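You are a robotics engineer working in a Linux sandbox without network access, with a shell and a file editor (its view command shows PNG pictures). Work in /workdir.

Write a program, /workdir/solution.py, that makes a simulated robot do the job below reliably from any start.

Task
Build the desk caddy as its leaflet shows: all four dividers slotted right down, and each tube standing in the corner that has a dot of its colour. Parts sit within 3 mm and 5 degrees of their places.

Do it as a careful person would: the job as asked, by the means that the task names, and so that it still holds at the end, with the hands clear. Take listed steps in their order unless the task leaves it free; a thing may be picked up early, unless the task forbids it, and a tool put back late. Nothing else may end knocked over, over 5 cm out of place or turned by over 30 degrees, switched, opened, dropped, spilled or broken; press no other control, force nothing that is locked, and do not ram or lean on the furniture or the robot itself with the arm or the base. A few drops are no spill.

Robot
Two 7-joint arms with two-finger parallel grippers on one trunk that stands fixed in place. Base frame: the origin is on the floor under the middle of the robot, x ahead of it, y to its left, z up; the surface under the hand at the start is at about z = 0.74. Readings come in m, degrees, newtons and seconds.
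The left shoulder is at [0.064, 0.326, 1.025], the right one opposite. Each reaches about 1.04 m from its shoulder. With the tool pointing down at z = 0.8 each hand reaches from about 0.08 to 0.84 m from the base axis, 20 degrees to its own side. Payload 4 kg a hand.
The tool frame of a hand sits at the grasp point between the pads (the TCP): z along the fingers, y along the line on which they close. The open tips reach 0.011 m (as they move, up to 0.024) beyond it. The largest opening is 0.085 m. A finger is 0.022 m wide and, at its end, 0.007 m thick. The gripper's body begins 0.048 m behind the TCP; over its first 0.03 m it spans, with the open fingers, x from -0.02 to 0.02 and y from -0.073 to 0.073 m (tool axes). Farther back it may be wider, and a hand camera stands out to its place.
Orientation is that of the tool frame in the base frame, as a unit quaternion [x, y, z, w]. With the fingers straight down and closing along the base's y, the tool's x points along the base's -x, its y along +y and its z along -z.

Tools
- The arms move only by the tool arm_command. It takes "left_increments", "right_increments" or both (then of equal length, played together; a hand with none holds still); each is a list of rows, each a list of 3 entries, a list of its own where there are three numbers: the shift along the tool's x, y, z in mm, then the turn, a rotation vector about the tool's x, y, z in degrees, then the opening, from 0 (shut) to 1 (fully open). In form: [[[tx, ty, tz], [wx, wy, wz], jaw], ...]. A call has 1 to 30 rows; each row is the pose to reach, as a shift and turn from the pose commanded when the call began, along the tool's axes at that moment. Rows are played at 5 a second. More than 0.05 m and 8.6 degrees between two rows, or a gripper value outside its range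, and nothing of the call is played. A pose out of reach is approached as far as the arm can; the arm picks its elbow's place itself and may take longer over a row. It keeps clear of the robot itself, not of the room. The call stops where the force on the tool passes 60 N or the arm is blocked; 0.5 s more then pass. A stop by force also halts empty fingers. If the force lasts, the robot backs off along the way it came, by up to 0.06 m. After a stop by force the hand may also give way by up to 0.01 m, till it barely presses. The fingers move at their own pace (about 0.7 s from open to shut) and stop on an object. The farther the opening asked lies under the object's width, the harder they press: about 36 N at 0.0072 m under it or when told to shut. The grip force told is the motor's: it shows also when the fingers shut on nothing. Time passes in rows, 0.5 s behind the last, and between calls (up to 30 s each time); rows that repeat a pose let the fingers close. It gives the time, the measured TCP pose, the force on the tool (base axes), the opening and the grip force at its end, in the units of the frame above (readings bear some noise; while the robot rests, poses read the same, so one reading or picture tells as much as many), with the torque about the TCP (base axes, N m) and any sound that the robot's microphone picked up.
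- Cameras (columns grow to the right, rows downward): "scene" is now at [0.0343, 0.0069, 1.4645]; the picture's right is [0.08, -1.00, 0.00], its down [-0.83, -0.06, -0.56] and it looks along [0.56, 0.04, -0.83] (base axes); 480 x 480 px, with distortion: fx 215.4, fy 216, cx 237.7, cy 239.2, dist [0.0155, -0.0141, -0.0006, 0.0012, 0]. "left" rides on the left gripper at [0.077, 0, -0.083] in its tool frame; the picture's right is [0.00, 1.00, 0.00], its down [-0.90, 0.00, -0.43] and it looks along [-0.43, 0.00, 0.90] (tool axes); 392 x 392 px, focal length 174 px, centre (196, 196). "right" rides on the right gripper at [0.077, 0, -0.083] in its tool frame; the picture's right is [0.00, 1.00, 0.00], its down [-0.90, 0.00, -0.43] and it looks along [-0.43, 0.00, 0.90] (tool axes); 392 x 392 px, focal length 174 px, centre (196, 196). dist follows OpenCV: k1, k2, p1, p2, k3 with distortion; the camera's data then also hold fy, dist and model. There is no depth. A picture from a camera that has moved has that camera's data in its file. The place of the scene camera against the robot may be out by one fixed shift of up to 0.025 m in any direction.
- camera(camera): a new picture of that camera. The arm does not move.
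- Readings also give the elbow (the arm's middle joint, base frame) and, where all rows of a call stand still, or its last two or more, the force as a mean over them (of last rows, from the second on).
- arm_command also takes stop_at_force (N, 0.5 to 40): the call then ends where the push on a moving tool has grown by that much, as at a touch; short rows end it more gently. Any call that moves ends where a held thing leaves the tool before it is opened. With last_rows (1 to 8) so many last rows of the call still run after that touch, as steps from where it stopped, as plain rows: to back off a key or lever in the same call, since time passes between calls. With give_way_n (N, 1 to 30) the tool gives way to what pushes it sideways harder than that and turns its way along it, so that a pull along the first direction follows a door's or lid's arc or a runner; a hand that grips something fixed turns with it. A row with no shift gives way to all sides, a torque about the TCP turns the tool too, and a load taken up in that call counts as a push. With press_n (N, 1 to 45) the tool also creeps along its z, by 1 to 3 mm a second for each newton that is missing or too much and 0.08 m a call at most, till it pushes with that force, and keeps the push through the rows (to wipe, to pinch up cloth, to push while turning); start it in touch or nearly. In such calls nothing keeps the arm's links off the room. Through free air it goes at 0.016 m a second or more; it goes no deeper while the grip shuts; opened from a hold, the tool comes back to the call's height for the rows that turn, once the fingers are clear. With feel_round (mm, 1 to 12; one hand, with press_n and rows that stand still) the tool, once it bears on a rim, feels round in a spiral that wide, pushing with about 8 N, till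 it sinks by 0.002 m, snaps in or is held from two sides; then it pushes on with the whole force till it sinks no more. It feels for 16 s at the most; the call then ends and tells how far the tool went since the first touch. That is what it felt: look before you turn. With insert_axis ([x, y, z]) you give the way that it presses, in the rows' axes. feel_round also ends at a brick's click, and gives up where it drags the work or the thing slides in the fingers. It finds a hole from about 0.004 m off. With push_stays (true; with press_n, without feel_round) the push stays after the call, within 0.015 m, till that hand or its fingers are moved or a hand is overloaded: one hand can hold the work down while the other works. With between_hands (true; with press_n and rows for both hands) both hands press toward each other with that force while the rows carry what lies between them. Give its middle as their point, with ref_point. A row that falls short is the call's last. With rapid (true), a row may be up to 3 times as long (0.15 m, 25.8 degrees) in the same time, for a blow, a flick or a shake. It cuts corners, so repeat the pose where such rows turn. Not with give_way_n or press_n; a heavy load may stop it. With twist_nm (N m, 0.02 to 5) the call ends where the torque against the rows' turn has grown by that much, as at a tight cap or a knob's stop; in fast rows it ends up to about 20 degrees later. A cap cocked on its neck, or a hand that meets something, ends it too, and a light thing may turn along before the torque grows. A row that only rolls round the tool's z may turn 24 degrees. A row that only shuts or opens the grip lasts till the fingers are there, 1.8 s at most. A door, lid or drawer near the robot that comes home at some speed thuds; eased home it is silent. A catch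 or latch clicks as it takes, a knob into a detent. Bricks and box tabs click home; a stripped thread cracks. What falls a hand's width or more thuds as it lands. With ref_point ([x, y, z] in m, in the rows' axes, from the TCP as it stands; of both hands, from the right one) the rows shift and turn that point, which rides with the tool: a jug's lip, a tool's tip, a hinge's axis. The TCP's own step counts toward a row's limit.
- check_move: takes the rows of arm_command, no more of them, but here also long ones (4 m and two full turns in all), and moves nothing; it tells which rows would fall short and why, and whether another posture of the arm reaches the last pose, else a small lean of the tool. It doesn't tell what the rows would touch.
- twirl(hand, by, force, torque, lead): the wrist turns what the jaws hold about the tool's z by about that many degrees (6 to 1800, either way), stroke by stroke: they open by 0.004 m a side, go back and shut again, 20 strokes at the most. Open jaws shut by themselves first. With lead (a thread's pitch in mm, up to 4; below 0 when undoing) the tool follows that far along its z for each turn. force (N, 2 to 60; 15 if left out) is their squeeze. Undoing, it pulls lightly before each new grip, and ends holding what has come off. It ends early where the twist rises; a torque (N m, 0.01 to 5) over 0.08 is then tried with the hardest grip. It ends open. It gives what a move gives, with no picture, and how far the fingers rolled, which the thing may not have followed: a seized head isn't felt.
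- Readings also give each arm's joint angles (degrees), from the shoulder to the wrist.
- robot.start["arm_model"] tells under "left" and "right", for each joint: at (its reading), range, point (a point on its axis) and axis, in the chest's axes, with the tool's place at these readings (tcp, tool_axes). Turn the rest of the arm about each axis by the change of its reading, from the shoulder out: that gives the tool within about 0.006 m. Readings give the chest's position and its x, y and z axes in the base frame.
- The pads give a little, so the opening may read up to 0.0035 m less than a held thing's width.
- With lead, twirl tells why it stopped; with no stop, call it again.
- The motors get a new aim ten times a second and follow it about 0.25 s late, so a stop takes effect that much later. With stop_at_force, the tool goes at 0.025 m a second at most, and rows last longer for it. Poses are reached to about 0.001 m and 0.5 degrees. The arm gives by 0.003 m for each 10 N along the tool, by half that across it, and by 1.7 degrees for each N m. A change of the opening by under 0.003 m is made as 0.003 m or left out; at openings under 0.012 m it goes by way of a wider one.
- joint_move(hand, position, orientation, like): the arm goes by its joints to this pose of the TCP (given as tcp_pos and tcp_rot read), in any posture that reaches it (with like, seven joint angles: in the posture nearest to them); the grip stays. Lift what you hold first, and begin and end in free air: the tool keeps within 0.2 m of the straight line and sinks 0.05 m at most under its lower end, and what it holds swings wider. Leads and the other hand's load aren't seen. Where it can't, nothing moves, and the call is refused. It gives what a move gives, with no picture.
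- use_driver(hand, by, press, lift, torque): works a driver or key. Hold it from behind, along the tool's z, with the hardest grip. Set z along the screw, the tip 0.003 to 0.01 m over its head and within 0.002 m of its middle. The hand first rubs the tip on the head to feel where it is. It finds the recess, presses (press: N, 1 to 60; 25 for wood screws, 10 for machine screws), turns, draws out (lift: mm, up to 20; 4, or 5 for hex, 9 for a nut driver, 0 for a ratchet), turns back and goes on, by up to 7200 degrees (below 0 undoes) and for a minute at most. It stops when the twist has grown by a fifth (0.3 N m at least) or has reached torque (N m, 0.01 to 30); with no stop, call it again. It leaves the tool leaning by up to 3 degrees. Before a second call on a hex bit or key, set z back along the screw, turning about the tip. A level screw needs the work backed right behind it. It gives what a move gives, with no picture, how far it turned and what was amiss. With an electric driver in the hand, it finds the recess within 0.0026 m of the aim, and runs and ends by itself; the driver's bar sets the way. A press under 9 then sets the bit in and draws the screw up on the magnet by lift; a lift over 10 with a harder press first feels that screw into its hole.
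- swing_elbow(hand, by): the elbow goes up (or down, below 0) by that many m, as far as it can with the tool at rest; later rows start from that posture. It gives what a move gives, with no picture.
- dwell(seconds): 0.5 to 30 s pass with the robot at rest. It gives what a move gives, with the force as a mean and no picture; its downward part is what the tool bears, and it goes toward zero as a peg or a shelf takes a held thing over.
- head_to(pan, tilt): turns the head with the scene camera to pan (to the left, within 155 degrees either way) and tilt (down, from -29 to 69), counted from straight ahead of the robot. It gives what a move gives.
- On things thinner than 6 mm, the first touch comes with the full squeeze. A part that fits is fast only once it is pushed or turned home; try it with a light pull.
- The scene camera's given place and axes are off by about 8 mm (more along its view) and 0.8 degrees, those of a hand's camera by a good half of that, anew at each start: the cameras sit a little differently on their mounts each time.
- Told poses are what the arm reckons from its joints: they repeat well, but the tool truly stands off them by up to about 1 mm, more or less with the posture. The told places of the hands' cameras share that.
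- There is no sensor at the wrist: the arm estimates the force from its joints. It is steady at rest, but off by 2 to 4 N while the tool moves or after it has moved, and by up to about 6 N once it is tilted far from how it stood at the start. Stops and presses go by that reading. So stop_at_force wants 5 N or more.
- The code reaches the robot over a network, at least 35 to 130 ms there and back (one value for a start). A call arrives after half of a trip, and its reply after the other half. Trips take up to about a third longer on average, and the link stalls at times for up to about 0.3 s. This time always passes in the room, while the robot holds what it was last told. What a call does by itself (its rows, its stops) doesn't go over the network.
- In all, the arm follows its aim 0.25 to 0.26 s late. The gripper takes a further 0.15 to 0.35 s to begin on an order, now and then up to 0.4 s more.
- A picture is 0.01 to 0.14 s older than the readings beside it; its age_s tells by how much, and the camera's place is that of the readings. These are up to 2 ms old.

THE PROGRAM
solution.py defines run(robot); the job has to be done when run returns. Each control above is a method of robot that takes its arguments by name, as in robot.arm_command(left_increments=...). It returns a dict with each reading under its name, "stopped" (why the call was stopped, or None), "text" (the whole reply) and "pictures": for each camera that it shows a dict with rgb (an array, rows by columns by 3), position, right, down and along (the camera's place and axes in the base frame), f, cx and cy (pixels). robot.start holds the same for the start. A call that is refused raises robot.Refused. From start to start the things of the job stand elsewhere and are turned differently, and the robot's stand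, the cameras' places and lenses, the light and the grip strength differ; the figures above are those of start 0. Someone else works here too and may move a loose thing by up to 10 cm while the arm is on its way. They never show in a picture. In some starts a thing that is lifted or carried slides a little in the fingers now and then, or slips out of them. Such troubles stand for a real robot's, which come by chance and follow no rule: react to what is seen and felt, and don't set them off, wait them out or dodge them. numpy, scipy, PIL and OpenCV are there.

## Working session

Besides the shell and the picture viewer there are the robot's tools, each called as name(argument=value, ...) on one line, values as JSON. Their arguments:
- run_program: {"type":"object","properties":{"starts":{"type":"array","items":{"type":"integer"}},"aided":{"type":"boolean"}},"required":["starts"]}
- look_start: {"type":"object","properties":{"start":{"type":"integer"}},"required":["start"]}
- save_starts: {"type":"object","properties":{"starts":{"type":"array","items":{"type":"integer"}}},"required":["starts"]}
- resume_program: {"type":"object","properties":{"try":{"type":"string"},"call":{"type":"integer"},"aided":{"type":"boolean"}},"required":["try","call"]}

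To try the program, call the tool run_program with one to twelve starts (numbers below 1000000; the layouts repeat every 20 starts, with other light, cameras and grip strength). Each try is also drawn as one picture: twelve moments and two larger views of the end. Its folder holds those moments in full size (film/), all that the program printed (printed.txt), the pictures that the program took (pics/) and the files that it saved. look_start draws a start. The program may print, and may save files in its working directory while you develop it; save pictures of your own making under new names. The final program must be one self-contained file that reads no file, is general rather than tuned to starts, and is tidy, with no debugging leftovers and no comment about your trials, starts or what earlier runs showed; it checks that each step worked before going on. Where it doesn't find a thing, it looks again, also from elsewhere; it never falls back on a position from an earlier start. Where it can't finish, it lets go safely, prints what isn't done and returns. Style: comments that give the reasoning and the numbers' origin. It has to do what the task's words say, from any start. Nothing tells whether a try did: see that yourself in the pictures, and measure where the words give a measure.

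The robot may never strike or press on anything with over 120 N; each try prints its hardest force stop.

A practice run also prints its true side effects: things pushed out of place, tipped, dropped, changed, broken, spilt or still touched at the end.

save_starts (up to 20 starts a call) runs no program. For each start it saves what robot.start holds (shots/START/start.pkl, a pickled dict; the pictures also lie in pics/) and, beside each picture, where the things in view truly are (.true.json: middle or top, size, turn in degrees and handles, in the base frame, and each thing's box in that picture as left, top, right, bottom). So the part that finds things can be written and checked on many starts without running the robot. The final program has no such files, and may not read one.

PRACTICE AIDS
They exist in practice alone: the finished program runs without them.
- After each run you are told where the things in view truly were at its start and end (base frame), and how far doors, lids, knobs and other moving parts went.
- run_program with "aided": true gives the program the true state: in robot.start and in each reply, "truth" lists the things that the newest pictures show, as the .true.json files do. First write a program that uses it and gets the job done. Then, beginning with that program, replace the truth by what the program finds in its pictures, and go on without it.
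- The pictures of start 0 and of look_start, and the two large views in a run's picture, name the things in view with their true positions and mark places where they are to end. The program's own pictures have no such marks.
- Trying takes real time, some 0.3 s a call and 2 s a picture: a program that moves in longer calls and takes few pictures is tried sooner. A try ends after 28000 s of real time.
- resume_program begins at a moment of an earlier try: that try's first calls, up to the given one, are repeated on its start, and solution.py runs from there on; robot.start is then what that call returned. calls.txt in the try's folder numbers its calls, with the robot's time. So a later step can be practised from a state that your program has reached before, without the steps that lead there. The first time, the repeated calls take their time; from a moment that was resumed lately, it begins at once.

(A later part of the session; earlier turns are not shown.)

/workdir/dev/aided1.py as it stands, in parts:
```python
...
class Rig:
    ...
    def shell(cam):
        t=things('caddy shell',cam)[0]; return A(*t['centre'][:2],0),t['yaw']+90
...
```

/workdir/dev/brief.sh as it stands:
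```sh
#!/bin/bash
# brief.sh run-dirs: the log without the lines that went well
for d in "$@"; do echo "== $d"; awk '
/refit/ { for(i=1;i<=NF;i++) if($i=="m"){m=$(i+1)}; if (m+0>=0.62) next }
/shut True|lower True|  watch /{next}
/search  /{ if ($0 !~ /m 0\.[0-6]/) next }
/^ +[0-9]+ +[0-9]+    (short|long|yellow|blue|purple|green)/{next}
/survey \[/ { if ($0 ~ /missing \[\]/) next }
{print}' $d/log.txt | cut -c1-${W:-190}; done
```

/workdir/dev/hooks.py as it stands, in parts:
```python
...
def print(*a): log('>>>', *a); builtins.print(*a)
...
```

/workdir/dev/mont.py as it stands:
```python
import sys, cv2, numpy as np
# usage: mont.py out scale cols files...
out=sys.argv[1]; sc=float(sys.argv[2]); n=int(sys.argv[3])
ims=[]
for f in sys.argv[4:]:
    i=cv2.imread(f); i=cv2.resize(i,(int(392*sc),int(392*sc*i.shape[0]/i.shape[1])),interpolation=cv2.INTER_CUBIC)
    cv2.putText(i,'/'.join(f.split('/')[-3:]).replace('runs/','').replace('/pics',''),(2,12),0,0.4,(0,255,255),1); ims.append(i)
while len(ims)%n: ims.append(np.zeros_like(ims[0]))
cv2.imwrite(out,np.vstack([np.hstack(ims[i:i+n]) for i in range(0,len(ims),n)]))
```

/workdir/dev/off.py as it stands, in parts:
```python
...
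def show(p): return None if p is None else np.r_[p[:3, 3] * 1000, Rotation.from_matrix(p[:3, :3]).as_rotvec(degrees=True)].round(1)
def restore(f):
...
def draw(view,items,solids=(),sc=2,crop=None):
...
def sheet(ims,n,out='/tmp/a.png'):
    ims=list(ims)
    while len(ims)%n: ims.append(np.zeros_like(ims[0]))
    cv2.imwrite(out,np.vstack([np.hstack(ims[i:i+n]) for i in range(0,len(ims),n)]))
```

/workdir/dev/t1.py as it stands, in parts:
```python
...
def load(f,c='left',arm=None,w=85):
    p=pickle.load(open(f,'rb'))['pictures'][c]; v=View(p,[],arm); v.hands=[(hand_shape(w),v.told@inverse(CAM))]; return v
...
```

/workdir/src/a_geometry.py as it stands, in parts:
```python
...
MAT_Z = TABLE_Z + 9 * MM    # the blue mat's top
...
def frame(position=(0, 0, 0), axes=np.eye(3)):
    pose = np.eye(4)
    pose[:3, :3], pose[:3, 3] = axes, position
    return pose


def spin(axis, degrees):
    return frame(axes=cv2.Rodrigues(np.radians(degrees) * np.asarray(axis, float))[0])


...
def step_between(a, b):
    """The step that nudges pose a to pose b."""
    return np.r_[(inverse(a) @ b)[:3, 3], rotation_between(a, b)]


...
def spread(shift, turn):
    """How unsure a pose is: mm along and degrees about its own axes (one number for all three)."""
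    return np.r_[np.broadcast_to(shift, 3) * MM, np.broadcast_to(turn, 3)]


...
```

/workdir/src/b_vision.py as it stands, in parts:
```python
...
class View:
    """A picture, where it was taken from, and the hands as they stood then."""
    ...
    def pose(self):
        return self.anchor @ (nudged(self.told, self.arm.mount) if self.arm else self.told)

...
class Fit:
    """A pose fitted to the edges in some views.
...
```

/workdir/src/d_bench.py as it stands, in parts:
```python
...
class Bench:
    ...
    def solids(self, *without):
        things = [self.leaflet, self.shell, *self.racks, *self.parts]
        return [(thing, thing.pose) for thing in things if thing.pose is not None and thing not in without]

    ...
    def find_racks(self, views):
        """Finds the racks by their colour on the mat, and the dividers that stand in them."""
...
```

```bash
cd /workdir; dev/brief.sh runs/015*
```

```text
== runs/015_start11
  110   13 PLAN short divider 1 left  cost 0.0 [542.7 403.2 794.3] h91 tilt(0,1) insert [650.2  96.9 797.5] h-0 tilt(0,0)
  160   14 PLAN short divider 2 left  cost 0.0 [603.  402.7 793.9] h91 tilt(0,2) insert [650.2 145.3 797.5] h-0 tilt(0,0)
  212   16 PLAN short divider 3 left  cost 0.0 [660.8 402.6 794. ] h89 tilt(0,-2) insert [650.2 193.7 797.5] h-0 tilt(0,0)
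  259   18 PLAN long divider left  cost 0.0 [733.1 402.4 845.3] h90 tilt(0,-2) insert [650.2 145.3 848.5] h-90 tilt(0,0)
  292   20    shell moved d16 [650.2 145.3 749.    0.    0.   -0. ] [646.6 147.4 749.    0.    0.    0.2] err [-2.4  0.4  0. ] rel [0. 0. 0.] yaw -90.0 tilt 0 (fit 0.2 0.0)
  299   20    shell moved d17 [646.6 147.4 749.    0.    0.    0.2] [649.8 144.1 749.    0.    0.   -0.3] err [ 0.8 -2.9  0. ] rel [0. 0. 0.] yaw -90.0 tilt 0 (fit -0.3 0.0)
  319   21 PLAN yellow tube right  cost 0.0 [ 735.9 -209.4  826.3] h12 tilt(3,-14) insert [673.   69.3 830.2] h75 tilt(14,-4)
  338   22    shell moved d21 [649.8 144.1 749.    0.    0.   -0.3] [654.7 146.5 749.    0.    0.   -0.9] err [ 5.7 -0.5  0. ] rel [0. 0. 0.] yaw -90.0 tilt 0 (fit -0.9 0.0)
  362   23    shell moved d24 [654.7 146.5 749.    0.    0.   -0.9] [647.  147.9 749.    0.    0.    0.2] err [-2.   0.9  0. ] rel [0. 0. 0.] yaw -90.0 tilt 0 (fit 0.2 0.0)
  380   24     refit inspect d27 yellow tube m 0.57 n 92 [-0.7  0.1 -0.1  0.6 -0.5 -0. ] err [-2.   1.1 -0.4] rel [-0.   0.2 -0.4] yaw 95.0 tilt 0 (fit 75.1 0.8)
  380   24 PLAN blue tube left  cost 0.0 [745.9 -60.3 825.7] h-26 tilt(-13,-27) insert [670.9 224.6 829.4] h-90 tilt(-30,-0)
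  416   25 >>> Setback: the right hand was held up: out of reach
  416   25        [([0.7447, -0.0599, 0.8432], [-1.7, 2.4, 1.8], [23.0, 58.0, -17.0, 60.0, 30.0, 35.0, -23.0]), ([0.5097, -0.0157, 1.0606], [-1.6, 0.4, -0.2], [49.0, 24.0, 18.0, 76.0, -3.0, 
  430   26    shell moved d30 [647.  147.9 749.    0.    0.    0.2] [603.4 184.6 749.    0.    0.   -9.1] err [-2.6  0.6  0. ] rel [0. 0. 0.] yaw -99.0 tilt 0 (fit -9.1 0.0)
  437   35    no route left [ 340.   320.  1060.4] h-0 tilt(-0,0) [672.  224.4 885.9] h-105 tilt(-29,8) d31
  437   35 >>> Setback: the left hand finds no clear way
  437   35        [([0.3404, 0.32, 1.0601], [-1.8, 1.8, 2.9], [0.0, -3.0, -1.0, 107.0, 0.0, 76.0, -2.0]), ([0.3404, -0.32, 1.0589], [-0.6, -0.3, -0.7], [9.0, -4.0, 7.0, 108.0, 0.0, 76.0, -2.
  477   37 PLAN purple tube left  cost 0.0 [581.4 -36.8 819.1] h-34 tilt(0,1) insert [568.  116.7 822.5] h6 tilt(0,0)
  509   39     lower False from [ 0.2 -0. ] to [ 0.1 -0.  37.8] [-0.8, 3.3, 0.9] [-0.56, -0.09, -0.04] q [ 34.  42.  19.  82. -15.  57. -17.]
  522   40     lower False from [0.  0.3] to [-0.2 -0.1 42.5] [-0.4, 3.7, 1.0] [-0.54, -0.06, -0.11] q [ 31.  46.  18.  75. -16.  66. -16.]
  547   41    shell moved d42 [603.4 184.6 749.    0.    0.   -9.1] [607.8 186.8 749.    0.    0.   -8. ] err [-3.2  0.8  0. ] rel [0. 0. 0.] yaw -98.0 tilt 0 (fit -8.0 0.0)
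  547   41     refit inspect d43 purple tube m 0.40 n 97 [ 1.3  0.1  3.2  0.2 -0.6  0. ] err [  8.1   0.1 -17.2] rel [ 11.2  -0.7 -17.2] yaw -83.0 tilt 47 (fit 5.9 0.7)
  547   41 >>> Setback: the purple tube isn't right in its place
  547   41        [([0.5729, 0.1181, 0.8722], [-0.3, 3.4, -1.6], [29.0, 44.0, 16.0, 74.0, -16.0, 67.0, -16.0]), ([0.4428, 0.0413, 0.8941], [-0.7, 0.4, 1.2], [71.0, 31.0, 19.0, 106.0, 30.0, 3
  573   42    shell lost d44
  573   42 >>> Setback: the shell isn't where it was
  573   42        [([0.5629, 0.1445, 0.9071], [-0.8, 2.0, 1.1], [29.0, 34.0, 29.0, 93.0, -43.0, 57.0, -85.0]), ([0.3408, -0.32, 1.0585], [-0.4, 0.5, 1.1], [27.0, -4.0, 24.0, 108.0, 1.0, 76.0
  599   43    shell lost d45
  599   43 >>> Setback: the shell isn't where it was
  599   43        [([0.5623, 0.1447, 0.9077], [-1.3, 2.3, 1.4], [27.0, 34.0, 27.0, 94.0, -42.0, 56.0, -86.0]), ([0.3408, -0.32, 1.0585], [-0.3, 1.1, 1.3], [27.0, -4.0, 24.0, 108.0, 1.0, 76.0
  625   44    shell lost d46
  625   44 >>> Setback: the shell isn't where it was
  625   44        [([0.5628, 0.1441, 0.9083], [0.2, 1.7, 1.7], [26.0, 34.0, 25.0, 93.0, -40.0, 55.0, -87.0]), ([0.3408, -0.32, 1.0585], [0.1, 0.1, -0.4], [27.0, -4.0, 24.0, 108.0, 1.0, 76.0,
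  652   45    shell lost d47
  652   45 >>> Setback: the shell isn't where it was
  652   45        [([0.5625, 0.1449, 0.9075], [-2.1, 1.7, 1.3], [24.0, 33.0, 23.0, 94.0, -39.0, 54.0, -88.0]), ([0.3408, -0.32, 1.0585], [-0.8, 0.4, 0.0], [27.0, -4.0, 24.0, 108.0, 1.0, 76.0
  678   46    shell lost d48
  678   46 >>> Setback: the shell isn't where it was
  678   46        [([0.5625, 0.1443, 0.9076], [-0.5, 2.0, 1.1], [22.0, 33.0, 19.0, 93.0, -37.0, 53.0, -90.0]), ([0.3408, -0.32, 1.0585], [-1.3, 1.6, -0.1], [27.0, -4.0, 24.0, 108.0, 1.0, 76.
  682   46 >>> Not in place: purple tube, green tube
  682   46 end
== runs/015_start2
  104   13 PLAN short divider 1 left  cost 0.0 [442.3 403.7 793.2] h91 tilt(0,1) insert [552.3  94.9 797.5] h0 tilt(0,0)
  158   15 PLAN short divider 2 left  cost 0.0 [560.9 404.1 793.7] h90 tilt(-0,-2) insert [552.2 143.3 797.5] h0 tilt(0,0)
  209   21    no plan d11
  209   21 >>> Setback: the short divider 3 lies where no hand can take it
  209   21        [([0.5525, 0.1437, 0.8426], [0.4, 0.8, -2.0], [22.0, 41.0, 1.0, 86.0, 0.0, 53.0, -22.0]), ([0.5532, 0.0519, 0.9523], [0.5, -0.5, -2.2], [18.0, 38.0, -4.0, 84.0, -46.0, 52.0
  214   25    no plan d12
  214   25 >>> Setback: the short divider 3 lies where no hand can take it
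  214   25        [([0.5521, 0.1437, 0.9024], [0.9, 0.4, -3.2], [22.0, 36.0, 1.0, 82.0, 0.0, 61.0, -22.0]), ([0.5532, 0.0519, 0.9522], [0.5, -0.5, -2.2], [18.0, 38.0, -4.0, 84.0, -46.0, 52.0
  214   29    no plan d13
  214   29 >>> Setback: the short divider 3 lies where no hand can take it
  214   29        [([0.5521, 0.1437, 0.9024], [0.9, 0.4, -3.2], [22.0, 36.0, 1.0, 82.0, 0.0, 61.0, -22.0]), ([0.5532, 0.0519, 0.9522], [0.5, -0.5, -2.2], [18.0, 38.0, -4.0, 84.0, -46.0, 52.0
  214   33    no plan d14
  214   33 >>> Setback: the short divider 3 lies where no hand can take it
  214   33        [([0.5521, 0.1437, 0.9024], [0.9, 0.4, -3.2], [22.0, 36.0, 1.0, 82.0, 0.0, 61.0, -22.0]), ([0.5532, 0.0519, 0.9522], [0.5, -0.5, -2.2], [18.0, 38.0, -4.0, 84.0, -46.0, 52.0
  214   37    no plan d15
  214   37 >>> Setback: the short divider 3 lies where no hand can take it
  214   37        [([0.5521, 0.1437, 0.9024], [0.9, 0.4, -3.2], [22.0, 36.0, 1.0, 82.0, 0.0, 61.0, -22.0]), ([0.5532, 0.0519, 0.9522], [0.5, -0.5, -2.2], [18.0, 38.0, -4.0, 84.0, -46.0, 52.0
  214   40    no plan d16
  214   40 >>> Setback: the short divider 3 lies where no hand can take it
  214   40        [([0.5521, 0.1437, 0.9024], [0.9, 0.4, -3.2], [22.0, 36.0, 1.0, 82.0, 0.0, 61.0, -22.0]), ([0.5532, 0.0519, 0.9522], [0.5, -0.5, -2.2], [18.0, 38.0, -4.0, 84.0, -46.0, 52.0
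  240   40 >>> Not in place: short divider 3, long divider, yellow tube, blue tube, purple tube, green tube
  240   40 end
== runs/015_start5
  104   12 survey [array([ 0.5,  1.2,  1.6, -0.3,  0.4, -0.3]), array([ 1. ,  1.9, -0. , -0.1, -0.3, -0. ])] shell [501.7  93.8 749.    0.    0.    0.1] missing ['long divider']
  133   13     search d02 long divider 4 ('m 0.57 n 341', array([ 606.3, -524.6,  789.6,  -18.4,    2.6,   -0.3]), 'err [  21.3 -878.6  -15.4] rel [  21.6 -878.4  -15.4] yaw -90.0 tilt 2 (fi
  146   14 >>> Setback: the right hand was held up: out of reach
  146   14        [([0.3395, 0.3202, 1.0599], [0.4, -2.2, -0.7], [25.0, -4.0, 22.0, 108.0, 2.0, 76.0, -4.0]), ([0.6257, -0.4753, 0.9236], [-12.2, 19.8, -0.8], [-6.0, 44.0, 4.0, 66.0, 9.0, 72
  175   16     search d03 long divider 4 ('m 0.58 n 834', array([ 517.8, -323.8,  787.7,    0.1,   64.2, -168. ]), 'err [ -67.2 -677.8  -17.3] rel [ -66.9 -677.6  -17.3] yaw -90.0 tilt 2 (fi
  200   18     search d04 long divider 4 ('m 0.69 n 225', array([ 772.6, -142.3,  825.2,    8.8,  -99.4, -101.8]), 'err [ 187.6 -496.3   20.2] rel [ 187.9 -496.1   20.2] yaw -90.0 tilt 2 (fi
  200   19 PLAN short divider 1 left  cost 0.0 [391.9 353.7 793.3] h90 tilt(0,0) insert [501.7  45.4 797.5] h0 tilt(0,0)
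  206   19 >>> Setback: the right hand was held up: stopped in row 8 (right hand): the arm was blocked; the commanded pose is now the measured one
  206   19        [([0.3399, 0.32, 1.06], [0.0, -1.4, -0.6], [25.0, -4.0, 21.0, 108.0, 2.0, 76.0, -4.0]), ([0.4844, -0.1676, 0.914], [-1.3, 1.9, -0.2], [-32.0, 38.0, -56.0, 104.0, 10.0, 44.0
  206   19 PLAN short divider 1 left  cost 0.0 [391.9 353.7 793.3] h-90 tilt(0,0) insert [501.7  45.4 797.5] h0 tilt(0,0)
  209   20 >>> Setback: the right hand was held up: stopped in row 3 (right hand): the arm was blocked (upper arm on something outside); the commanded pose is now the measured one
  209   20        [([0.3399, 0.32, 1.06], [0.5, -0.9, 1.4], [25.0, -4.0, 21.0, 108.0, 2.0, 76.0, -4.0]), ([0.4915, -0.1382, 0.9178], [-2.5, 1.2, -0.3], [-30.0, 40.0, -55.0, 103.0, 4.0, 41.0,
  209   21 PLAN short divider 1 left  cost 1.2 [391.9 329.7 793.3] h-90 tilt(0,0) insert [525.7  45.4 797.5] h0 tilt(0,0)
  212   21 >>> Setback: the right hand was held up: stopped in row 4 (right hand): the arm was blocked (upper arm on something outside); the commanded pose is now the measured one
  212   21        [([0.3402, 0.3204, 1.0598], [0.0, -1.5, 0.9], [25.0, -4.0, 21.0, 108.0, 2.0, 76.0, -4.0]), ([0.4593, -0.1022, 0.9074], [-0.9, 1.3, 0.2], [-33.0, 39.0, -58.0, 119.0, -4.0, 2
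  212   22 PLAN short divider 1 left  cost 1.2 [391.9 329.7 793.3] h90 tilt(0,0) insert [477.7  45.4 797.5] h0 tilt(0,0)
  215   23 >>> Setback: the right hand was held up: stopped in row 3 (right hand): the arm was blocked (upper arm on something outside); the commanded pose is now the measured one
  215   23        [([0.34, 0.3199, 1.06], [0.7, -0.6, 0.1], [25.0, -4.0, 21.0, 108.0, 2.0, 76.0, -4.0]), ([0.4711, -0.1043, 0.9144], [-1.8, 1.8, 0.6], [-32.0, 38.0, -56.0, 116.0, -8.0, 23.0,
  215   23 PLAN short divider 1 left  cost 1.2 [391.8 377.7 793.3] h90 tilt(0,0) insert [525.7  45.4 797.5] h0 tilt(0,0)
  218   24 >>> Setback: the right hand was held up: out of reach
  218   24        [([0.3405, 0.3226, 1.0587], [0.6, -1.3, 0.7], [25.0, -4.0, 21.0, 108.0, 2.0, 76.0, -4.0]), ([0.4592, -0.1024, 0.9065], [-0.2, 1.2, 0.0], [-34.0, 39.0, -58.0, 120.0, -11.0, 
  224   24 >>> Not in place: short divider 1, short divider 2, short divider 3, long divider, yellow tube, blue tube, purple tube, green tube
  224   24 end
== runs/015_start7
  104   12 PLAN short divider 1 left  cost 0.0 [392.4 203.1 793.9] h-90 tilt(-0,0) insert [ 502.4 -104.7  797.5] h0 tilt(0,0)
  132   13 >>> Setback: the short divider 1 slipped from the left hand
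  132   13        [([0.392, 0.2035, 0.8237], [0.1, -0.2, -2.4], [37.0, 28.0, 22.0, 121.0, -19.0, 35.0, 89.0]), ([0.5035, -0.1953, 0.9524], [0.3, -0.4, -0.5], [-21.0, 31.0, -18.0, 100.0, -36.
  156   15     search d04 short divider 1 4 ('m 0.93 n 242', array([392.2, 204. , 768.5,  -0. ,  -0.1,  90.1]), 'err [ 0.2 -0.  -0.5] rel [-0.1  0.3 -0.5] yaw -90.0 tilt 0 (fit 90.1 0.1)')
  156   16 PLAN short divider 1 left  cost 0.0 [392.2 203.9 793. ] h-90 tilt(0,-0) insert [ 502.4 -104.7  797.5] h0 tilt(0,0)
  207   18 PLAN short divider 2 left  cost 0.0 [451.9 203.9 793.9] h-90 tilt(0,0) insert [502.3 -56.3 797.5] h0 tilt(0,0)
  236   19 >>> Setback: the short divider 2 slipped from the left hand
  236   19        [([0.4811, 0.0492, 0.8539], [0.1, 0.2, -0.5], [175.0, -59.0, 109.0, 91.0, 57.0, 74.0, -39.0]), ([0.5033, -0.1466, 0.9523], [-0.7, -0.6, 0.2], [-15.0, 31.0, -19.0, 101.0, -3
  244   19 >>> Setback: the left hand was held up: out of reach
  244   19        [([0.4675, 0.047, 0.9058], [1.2, -0.3, -0.5], [175.0, -61.0, 92.0, 97.0, 70.0, 87.0, 10.0]), ([0.3395, -0.3196, 1.0605], [0.2, -0.4, 0.0], [-21.0, -3.0, -22.0, 107.0, -1.0,
  278   21     search d12 short divider 2 4 ('m 0.97 n 386', array([489.1, 100.2, 751.9,  45.9,  99.3,  96.7]), 'err [0.1 0.2 0.9] rel [-0.3  1.4  0.9] yaw -50.0 tilt 90 (fit 130.4 91.5)')
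  278   24 PLAN short divider 2 right pinch cost 0.7 [467.6 125.2 772.2] h-50 tilt(0,-0) hand_over [379.5  54.9 913.8] h25 tilt(43,20)
  302   24 >>> Setback: the right hand didn't get hold of the short divider 2
  302   24        [([0.3409, 0.3203, 1.0604], [0.3, -0.2, -0.9], [26.0, -4.0, 22.0, 108.0, 2.0, 76.0, -4.0]), ([0.4667, 0.1238, 0.8269], [-0.7, -0.2, -0.8], [40.0, 53.0, -16.0, 67.0, 14.0, 6
  329   26     search d16 short divider 2 4 ('m 0.97 n 399', array([489.3,  99.9, 752.2, -83.6,  38.7, -38.5]), 'err [ 0.3 -0.1  1.2] rel [-0.   1.1  1.2] yaw -50.0 tilt 90 (fit -49.5 89.8)'
  329   27 PLAN short divider 2 left pinch cost 1.7 [464.7 128.5 775.2] h130 tilt(-9,-8) hand_over [441.   98.4 916.1] h-5 tilt(-44,13)
  334   28    no route left [457.2 136.2 981.7] h120 tilt(0,-0) [457.3 136.9 829. ] h130 tilt(-9,-8) d19
  334   28 >>> Setback: the left hand finds no clear way
  334   28        [([0.4574, 0.1363, 0.9819], [0.3, -0.6, -1.0], [68.0, 33.0, 68.0, 94.0, -31.0, 75.0, -115.0]), ([0.3395, -0.3212, 1.0583], [-0.5, 0.2, -0.3], [-15.0, -3.0, -15.0, 107.0, -1
  334   29 PLAN short divider 2 right pinch cost 1.6 [475.1 116.4 775.9] h-49 tilt(19,16) hand_over [ 321.1 -134.4  916.7] h10 tilt(42,28)
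  364   30 PLAN short divider 2 left  cost 1.3 [370.7  16.4 916.2] h-5 tilt(-44,12) insert [528.9 -56.2 797.3] h0 tilt(-0,10)
  407   32 PLAN short divider 3 left  cost 0.0 [511.7 204.  793.9] h-90 tilt(0,-1) insert [502.3  -7.9 797.5] h0 tilt(0,0)
  460   35 PLAN long divider left  cost 0.0 [583.9 204.  844.7] h-90 tilt(0,-2) insert [502.3 -56.3 848.5] h-90 tilt(0,0)
  496   36 >>> Setback: the left hand was held up: out of reach
  496   36        [([0.5037, 0.0398, 0.9052], [-0.3, 0.5, 0.2], [175.0, -65.0, 94.0, 83.0, 64.0, 89.0, 12.0]), ([0.4112, -0.056, 0.9524], [0.3, 0.2, 0.2], [14.0, 30.0, -64.0, 123.0, 81.0, 65
  502   37 >>> Setback: the left hand was held up: out of reach
  502   37        [([0.5061, 0.0408, 0.9691], [0.4, 0.4, -0.8], [175.0, -60.0, 91.0, 77.0, 60.0, 94.0, 9.0]), ([0.4112, -0.0559, 0.9523], [0.0, 0.3, 0.2], [14.0, 30.0, -64.0, 123.0, 81.0, 65
  509   38 >>> Setback: the left hand was held up: out of reach
  509   38        [([0.5072, 0.0413, 0.9864], [0.8, 0.7, -0.6], [175.0, -56.0, 94.0, 76.0, 56.0, 93.0, 12.0]), ([0.4113, -0.056, 0.9524], [0.4, 0.9, 0.0], [14.0, 30.0, -64.0, 123.0, 80.0, 65
  513   39 >>> Setback: the left hand was held up: out of reach
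  513   39        [([0.5097, 0.0419, 1.0022], [0.4, 0.3, -0.3], [175.0, -53.0, 97.0, 74.0, 53.0, 92.0, 11.0]), ([0.4113, -0.0561, 0.9524], [0.7, 0.7, -0.1], [14.0, 30.0, -64.0, 123.0, 80.0, 
  517   39 >>> Setback: the left hand was held up: out of reach
  517   39        [([0.5098, 0.041, 1.0021], [0.7, -0.6, -0.8], [175.0, -56.0, 92.0, 74.0, 57.0, 95.0, 8.0]), ([0.4113, -0.056, 0.9524], [0.5, 0.7, 0.1], [14.0, 30.0, -64.0, 123.0, 80.0, 65.
  521   40 >>> Setback: the left hand was held up: out of reach
  521   40        [([0.5123, 0.0414, 1.0022], [0.7, -1.4, -1.5], [175.0, -53.0, 98.0, 74.0, 52.0, 91.0, 8.0]), ([0.4121, -0.0565, 0.9529], [-0.1, -0.3, 0.2], [14.0, 30.0, -64.0, 123.0, 80.0,
  542   40 >>> Not in place: long divider, yellow tube, blue tube, purple tube, green tube
  542   40 end
```

```bash
cd /workdir; head -13 runs/015_start2/log.txt | tail -9 | cut -c1-170; cat > /tmp/v.py <<'E'
exec(open('/workdir/dev/off.py').read())
ims=[]
for run in ('015_start5','015_start2'):
    b,V,d=restore(f'runs/{run}/d01_survey.pkl')
    print(show(b.mat.pose),show(b.leaflet.pose),show(b.shell.pose),len(V))
    b.find_racks(V)
    for c in b.cards: print(c.name,show(c.pose))
    ims+=[draw(v,[(b.mat,b.mat.pose),(b.leaflet,b.leaflet.pose)]+[(c,c.pose) for c in b.cards],b.solids(),sc=1) for v in V[4:7]]
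sheet(ims,3)
E
python3 /tmp/v.py
```

```text
  104   13    short divider 1 err [-0.4 -0.3 -0.3] rel [-0.5  0.3 -0.3] yaw -90.0 tilt 0 (fit 90.6 1.4)
  104   13    short divider 2 err [-0.4  0.1  0.3] rel [-0.5  0.8  0.3] yaw -90.0 tilt 0 (fit 90.1 1.7)
  104   13    short divider 3 err [72.  47.6  0.4] rel [71.8 48.3  0.4] yaw -90.0 tilt 0 (fit 88.5 0.4)
  104   13    long divider err [-0.1 -0.1 -0.5] rel [-0.3  0.5 -0.5] yaw -90.0 tilt 2 (fit 90.0 1.5)
  104   13    yellow tube err [ 2.4 -0.7 -0.9] rel [ 2.2 -0.  -0.9] yaw 19.0 tilt 90 (fit 110.6 89.9)
  104   13    blue tube err [ 0.4 -0.4  0.1] rel [0.2 0.3 0.1] yaw -123.0 tilt 0 (fit -172.8 0.2)
  104   13    purple tube err [ 0.5 -0.7 -0.1] rel [ 0.3 -0.  -0.1] yaw 110.0 tilt 0 (fit 0.0 0.2)
  104   13    green tube err [ 0.9 -1.   1. ] rel [ 0.7 -0.3  1. ] yaw 0.0 tilt 90 (fit 178.4 89.5)
  104   13 survey [array([-0. ,  0. , -6.1, -0.1, -0.3,  0.4]), array([ 3.7,  2.1, -7.3, -0.8,  0. ,  0.2])] shell [552.2 143.3 749.    0.    0.    0.1] missing []
[463.2   4.3 749.    0.    0.   -1. ] [703.3 102.4 740.   -1.   20.    5.7] [501.7  93.8 749.    0.    0.    0.1] 10
short divider 1 [391.7 353.7 768.8   0.3   0.3  90.1]
short divider 2 [452.1 336.9 769.2  -1.   -0.9  89.3]
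short divider 3 [511.7 353.8 769.4  -0.3  -0.4  90.1]
long divider None
[515.5 143.9 749.    0.    0.   -0.4] [717.6  89.1 740.    0.5  20.   -2.8] [552.2 143.3 749.    0.    0.    0.1] 10
short divider 1 [441.6 403.7 768.7   1.2   1.1  90.5]
short divider 2 [561.6 404.1 769.3  -1.4  -1.3  90.1]
short divider 3 [634.  451.6 769.4  -0.3  -0.3  88.5]
long divider [634.9 403.9 804.5  -1.3  -1.1  90. ]
```

View /tmp/a.png

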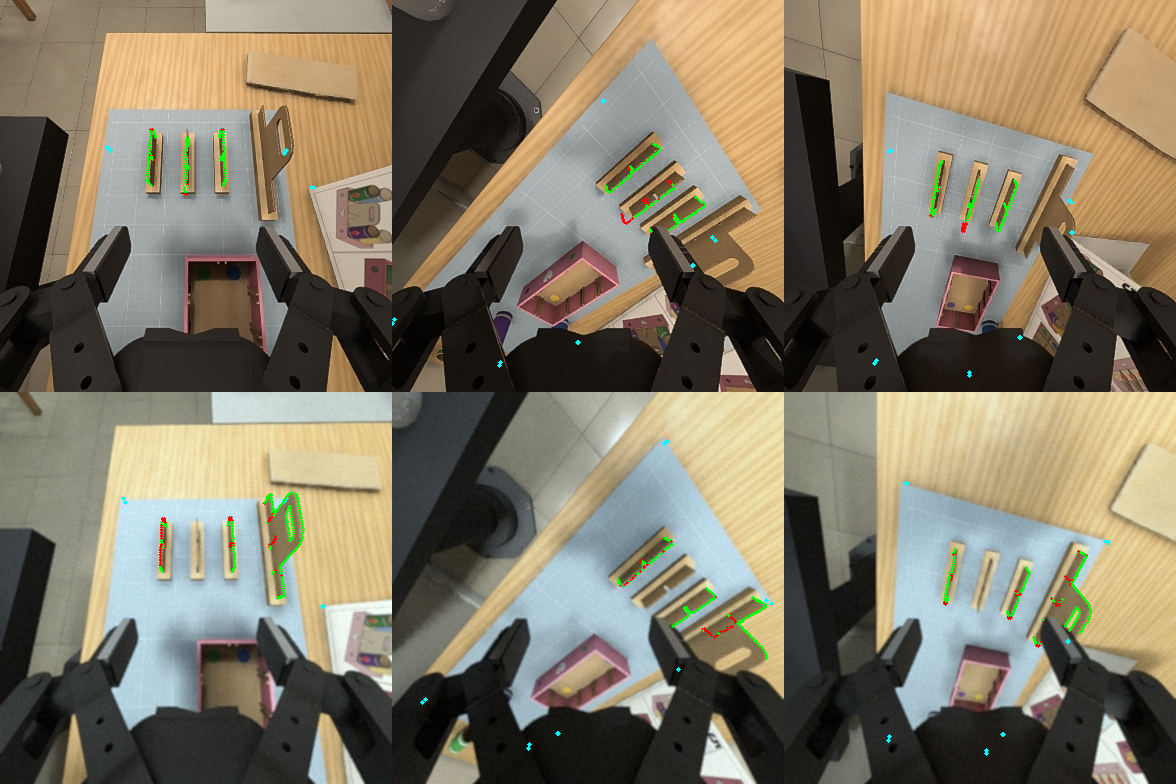

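```bash
cd /workdir; sed -n 13p runs/015_start11/log.txt | cut -c1-200; cat > /tmp/v.py <<'E'
exec(open('/workdir/dev/off.py').read())
ims=[]
for n in ('d16','d17','d21','d24','d44'):
    b,V,d=restore(glob.glob(f'runs/015_start11/{n}*')[0])
    T=[t for v in V for t in v.truth if t['name'].startswith('caddy')][0]
    true=frame((*T['centre'][:2],MAT_Z))@spin(Z,T['yaw']+90)
    for v in V:
        f=Fit(b.shell,true,[v],b.solids(b.shell),spread((5,5,0),(0,0,3)))
        print(n,v.arm.name,show(v.pose)[:3],'%.2f %d'%(f.merit,f.seen),(step_between(true,f.pose)*[1e3,1e3,1e3,1,1,1]).round(1))
    ims+=[draw(v,[(b.shell,true)],b.solids(),sc=2,crop=(true[:3,3]+.04*Z,400)) for v in V[:2 if n=='d44' else 1]]
sheet(ims,3)
E
python3 /tmp/v.py
```

```text
  110   12 survey [array([ 3.4, 14.7, -4.6,  1.7, -0.6, -0.1]), array([ 1.2, -0.8, -5.3, -0. ,  0. ,  0.7])] shell [650.2 145.3 749.    0.    0.   -0. ] missing []
d16 right [442.5 147.1 919. ] 0.96 234 [-2.4  0.4  0.   0.   0.   0.2]
d17 left [653.5 211.4 998.4] 0.95 156 [ 0.9 -3.   0.   0.   0.  -0.2]
d17 right [442.5 147.1 919. ] 0.88 140 [-2.2  0.4  0.   0.   0.   0.2]
d21 left [456.6 134.2 943.9] 0.82 192 [ 5.7  1.7  0.   0.   0.  -1. ]
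d24 right [691.9 123.8 991.1] 0.95 181 [-2.   0.9  0.   0.   0.   0.2]
d24 left [456.4 134.4 944.3] 0.79 166 [ 5.8  2.1  0.   0.   0.  -1. ]
d44 left [461.9  58.3 972.6] 0.70 140 [3.5 1.5 0.  0.  0.  0.2]
d44 left [597.4  -1.9 972.3] 0.57 158 [ 1.4  3.8  0.   0.   0.  -0.6]
d44 left [688.9 145.5 971.4] 0.58 112 [-2.5  2.2  0.   0.   0.   0. ]
d44 left [541.7 236.1 972.8] 0.49 141 [ 3.4 -2.9  0.   0.   0.  -0.6]
```

View /tmp/a.png

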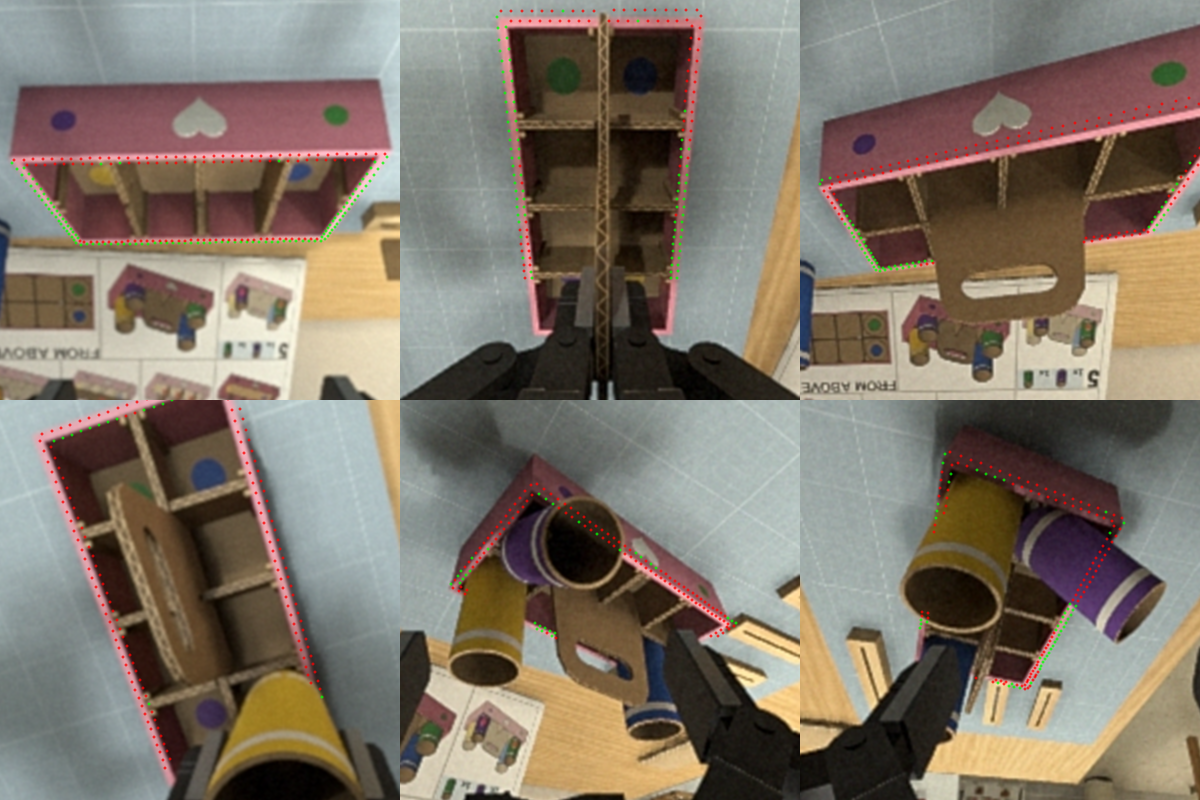

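```bash
cd /workdir; cat > /tmp/v.py <<'E'
exec(open('/workdir/dev/off.py').read())
from PIL import Image
def pics(run,b,lo,hi):
    out=[]
    for f in sorted(glob.glob(f'runs/{run}/pics/*.json'))[lo:hi]:
        if 'true' in f or 'scene' in f: continue
        j=json.load(open(f)); arm=b.arms['right' in f]
        out.append((f[-16:-5],View(dict(j,rgb=np.array(Image.open(f[:-5]+'.png').convert('RGB'))),[],arm)))
    return out
b,V,d=restore('runs/015_start11/d01_survey.pkl')
print(json.load(open(sorted(glob.glob('runs/015_start11/pics/*left.json'))[3])))
P=pics('015_start11',b,0,50)
true=frame((0.652,0.144,MAT_Z))
for n,v in P[:24]:
    f=Fit(b.shell,true,[v],[],spread((5,5,0),(0,0,3)))
    print(n,((v.pose[:3,3]-true[:3,3])*1000).round(),'%.2f %d'%(f.merit,f.seen),(step_between(true,f.pose)*[1e3,1e3,1e3,1,1,1]).round(1))
for arm in b.arms:
  for name,sel in (('close',[v for n,v in P[2:20] if v.arm is arm][:6]),('survey',[v for n,v in P[:20] if v.arm is arm]),('all',[v for n,v in P if v.arm is arm])):
    arm.mount=np.zeros(6)
    f=Fit(b.shell,true,sel,[],spread((3,3,0),(0,0,3)),(9,7,5,3,2,1.5,1.5,1.5),[arm])
    print(arm.name,name,len(sel),'%.2f'%f.merit,(arm.mount*[1e3,1e3,1e3,1,1,1]).round(1),show(f.pose))
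E
python3 /tmp/v.py
```

```text
{'position': [0.6687, 0.1833, 1.003], 'right': [-0.9657, -0.2599, -0.0016], 'down': [-0.251, 0.9308, 0.2657], 'along': [-0.0676, 0.2569, -0.964], 'f': 174.0, 'cx': 196.0, 'cy': 196.0, 'age_s': 0.035}
cs/000_left [-240.  181.  398.] 0.83 234 [-2.6 -1.4  0.   0.   0.   0.2]
s/000_right [-206. -272.  357.] 0.84 234 [-1.5  1.3  0.   0.   0.  -0.2]
cs/008_left [-247.  172.  404.] 0.00 0 [0. 0. 0. 0. 0. 0.]
s/010_right [-233. -465.  398.] 0.00 0 [0. 0. 0. 0. 0. 0.]
cs/014_left [-32. -43. 250.] 0.92 234 [ 2.9  1.5  0.   0.   0.  -0.4]
cs/018_left [ 10.  51. 262.] 0.88 224 [ 0.2  1.5  0.   0.   0.  -0.4]
cs/021_left [ 18.   6. 266.] 0.95 234 [-1.4  1.1  0.   0.   0.  -0.3]
cs/025_left [-20.  17. 262.] 0.97 234 [-1.8  1.5  0.   0.   0.  -0.2]
cs/028_left [ -5. -26. 263.] 0.96 234 [-1.2 -0.5  0.   0.   0.  -0.3]
cs/032_left [  8.  83. 250.] 0.96 234 [ 0.9 -2.1  0.   0.   0.  -0.4]
cs/036_left [-29. 101. 302.] 0.43 165 [-1.7 -0.2  0.   0.   0.   0. ]
cs/039_left [-193.  255.  286.] 0.51 234 [-3.1  2.1  0.   0.   0.  -0.6]
cs/043_left [-64. 374. 304.] 0.49 234 [-2.5  6.7  0.   0.   0.   1.2]
s/048_right [  -1. -114.  228.] 0.87 189 [-1.8  0.4  0.   0.   0.  -0.1]
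s/052_right [-71.  18. 274.] 0.96 234 [-2.1  1.2  0.   0.   0.  -0. ]
s/056_right [ 14.  11. 260.] 0.96 234 [-1.9  1.2  0.   0.   0.   0. ]
s/059_right [-20. -22. 258.] 0.97 234 [-2.   1.2  0.   0.   0.  -0. ]
s/063_right [  2. -29. 259.] 0.97 234 [-1.7  1.5  0.   0.   0.   0. ]
s/066_right [-109.   32.  227.] 0.95 234 [-2.2  1.2  0.   0.   0.  -0. ]
s/070_right [ -80. -112.  298.] 0.94 127 [-1.6  1.5  0.   0.   0.  -0. ]
s/074_right [-216. -253.  281.] 0.81 200 [-2.1  1.2  0.   0.   0.   0.1]
s/079_right [ -82. -394.  298.] 0.71 234 [-1.3  1.6  0.   0.   0.  -0. ]
s/085_right [  -2. -255.  220.] 0.90 234 [-1.5  1.1  0.   0.   0.  -0.1]
cs/088_left [-105.  322.  345.] 0.60 234 [-4.9  4.2  0.   0.   0.  -1.7]
left close 6 0.99 [ 1.   5.3 -7.2 -0.   0.   0.2] [652.9 144.4 749.    0.    0.   -0.3]
left survey 11 0.88 [ 0.8  5.2 -7.2 -0.1  0.2 -0.1] [652.9 144.3 749.    0.    0.   -0. ]
left all 25 0.72 [ 0.9  4.  -7.3 -0.3  0.2 -0.1] [652.9 144.5 749.    0.    0.    0.1]
right close 6 0.98 [ 1.5 -2.2 -6.  -0.3 -0.1  0.7] [650.2 145.5 749.    0.    0.   -0. ]
right survey 9 0.96 [ 1.5 -0.9 -5.4 -0.1 -0.   0.6] [650.  145.2 749.    0.    0.    0.1]
right all 23 0.81 [ 1.3 -0.6 -5.7 -0.   0.   0.5] [650.  145.5 749.    0.    0.    0.1]
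```

```bash
cd /workdir; awk '$1>=278 && $1<=500' runs/015_start7/log.txt | grep -v watch | cut -c1-180; python3 dev/mont.py /tmp/a.png 1.0 3 $(ls runs/015_start7/film/*.png | sed -n '7,12p')
```

```text
  278   21     search d12 short divider 2 4 ('m 0.97 n 386', array([489.1, 100.2, 751.9,  45.9,  99.3,  96.7]), 'err [0.1 0.2 0.9] rel [-0.3  1.4  0.9] yaw -50.0 tilt 90 (fit 130.4
  278   24 PLAN short divider 2 right pinch cost 0.7 [467.6 125.2 772.2] h-50 tilt(0,-0) hand_over [379.5  54.9 913.8] h25 tilt(43,20)
  294   24     refit fetch d15 short divider 2 m 0.92 n 102 [-0.3 -0.2 -0.1 -0.7 -0.   0.1] err [ 0.2 -0.1  0.7] rel [-0.1  1.2  0.7] yaw -50.0 tilt 90 (fit 130.4 90.8)
  302   24 >>> Setback: the right hand didn't get hold of the short divider 2
  302   24        [([0.3409, 0.3203, 1.0604], [0.3, -0.2, -0.9], [26.0, -4.0, 22.0, 108.0, 2.0, 76.0, -4.0]), ([0.4667, 0.1238, 0.8269], [-0.7, -0.2, -0.8], [40.0, 53.0, -16.0, 67.
  329   26     search d16 short divider 2 4 ('m 0.97 n 399', array([489.3,  99.9, 752.2, -83.6,  38.7, -38.5]), 'err [ 0.3 -0.1  1.2] rel [-0.   1.1  1.2] yaw -50.0 tilt 90 (fit -4
  329   27 PLAN short divider 2 left pinch cost 1.7 [464.7 128.5 775.2] h130 tilt(-9,-8) hand_over [441.   98.4 916.1] h-5 tilt(-44,13)
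  334   28    no route left [457.2 136.2 981.7] h120 tilt(0,-0) [457.3 136.9 829. ] h130 tilt(-9,-8) d19
  334   28 >>> Setback: the left hand finds no clear way
  334   28        [([0.4574, 0.1363, 0.9819], [0.3, -0.6, -1.0], [68.0, 33.0, 68.0, 94.0, -31.0, 75.0, -115.0]), ([0.3395, -0.3212, 1.0583], [-0.5, 0.2, -0.3], [-15.0, -3.0, -15.0,
  334   29 PLAN short divider 2 right pinch cost 1.6 [475.1 116.4 775.9] h-49 tilt(19,16) hand_over [ 321.1 -134.4  916.7] h10 tilt(42,28)
  349   29     refit fetch d21 short divider 2 m 0.89 n 94 [ 0.3  0.9  0.1  0.9  0.3 -0. ] err [ 0.6 -0.3  0.3] rel [0.3 1.  0.3] yaw -50.0 tilt 90 (fit -49.8 88.9)
  356   29     shut True 0.0407 18.2 [-1.9, -5.4, 5.5]
  364   30     refit hand_over d22 short divider 2 m 0.89 n 96 [ 1.2 -1.3 -3.   0.3  0.8 -0.2] err [ 0.7 -2.1  0.1] rel [ 0.4 -0.8  0.1] yaw -1.0 tilt 45 (fit -1.0 44.4)
  364   30 PLAN short divider 2 left  cost 1.3 [370.7  16.4 916.2] h-5 tilt(-44,12) insert [528.9 -56.2 797.3] h0 tilt(-0,10)
  369   30     refit fetch d23 short divider 2 m 0.90 n 188 [-1.2  1.3 -0.  -0.3 -0.1  0.1] err [-0.5 -1.2  0.1] rel [-0.8  0.1  0.1] yaw -1.0 tilt 45 (fit -0.8 44.7)
  374   30     shut True 0.0037 33.1 [1.6, 3.0, -0.4]
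  391   31     refit line_up d24 short divider 2 m 0.87 n 170 [ 0.3 -1.2  0.6  0.2 -0.1  0. ] err [ 0.5 -1.5 -0.9] rel [ 0.2 -0.3 -0.9] yaw 0.0 tilt 0 (fit 0.1 0.3)
  402   31     lower True from [0.1 0.1] to [-0.   0.1 -0.3] [0.5, 0.4, 0.7] [-0.09, -0.11, 0.17] q [ 55.  67.  52.  57. -51.  85. -12.]
  407   32     refit inspect d25 short divider 2 m 0.92 n 147 [-0.3 -0.1  2.5  0.4  0.4  0.8] err [-0.  -1.4  2.2] rel [-0.4 -0.1  2.2] yaw 0.0 tilt 0 (fit 0.9 0.4)
  407   32 PLAN short divider 3 left  cost 0.0 [511.7 204.  793.9] h-90 tilt(0,-1) insert [502.3  -7.9 797.5] h0 tilt(0,0)
  425   33     refit fetch d27 short divider 3 m 0.85 n 72 [-0.  -0.1 -0.1 -0.5  0.1 -0.4] err [-0.1 -0.   0.3] rel [-0.4  1.3  0.3] yaw -90.0 tilt 0 (fit -90.3 0.2)
  429   33     shut True 0.0032 33.3 [0.6, 0.4, 0.5]
  444   34     refit line_up d28 short divider 3 m 0.92 n 154 [-0.2 -1.3 -0.6 -0.1 -0.6  0. ] err [-0.5 -1.1 -0.2] rel [-0.8  0.1 -0.2] yaw 0.0 tilt 0 (fit -0.2 0.5)
  455   34     lower True from [ 0.5 -0.3] to [-0.3  0.1  0.6] [0.6, 1.4, 1.3] [-0.2, -0.07, 0.26] q [ 65.  59.  56.  82. -50.  67.  -2.]
  460   34     refit inspect d29 short divider 3 m 0.92 n 141 [ 0.1  0.1 -0.1  1.  -0.2  0.5] err [ 0.  -1.6  0.5] rel [-0.3 -0.3  0.5] yaw 0.0 tilt 0 (fit 0.3 1.4)
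  460   35 PLAN long divider left  cost 0.0 [583.9 204.  844.7] h-90 tilt(0,-2) insert [502.3 -56.3 848.5] h-90 tilt(0,0)
  485   36     refit fetch d31 long divider m 0.91 n 204 [-0.4  0.9  0.  -0.5 -0.3  0. ] err [-0.9  0.4 -0.2] rel [-1.3  1.7 -0.2] yaw -90.0 tilt 0 (fit -89.9 1.4)
  490   36     shut True 0.0032 33.1 [0.1, 0.2, 0.9]
  496   36 >>> Setback: the left hand was held up: out of reach
  496   36        [([0.5037, 0.0398, 0.9052], [-0.3, 0.5, 0.2], [175.0, -65.0, 94.0, 83.0, 64.0, 89.0, 12.0]), ([0.4112, -0.056, 0.9524], [0.3, 0.2, 0.2], [14.0, 30.0, -64.0, 123.0
```

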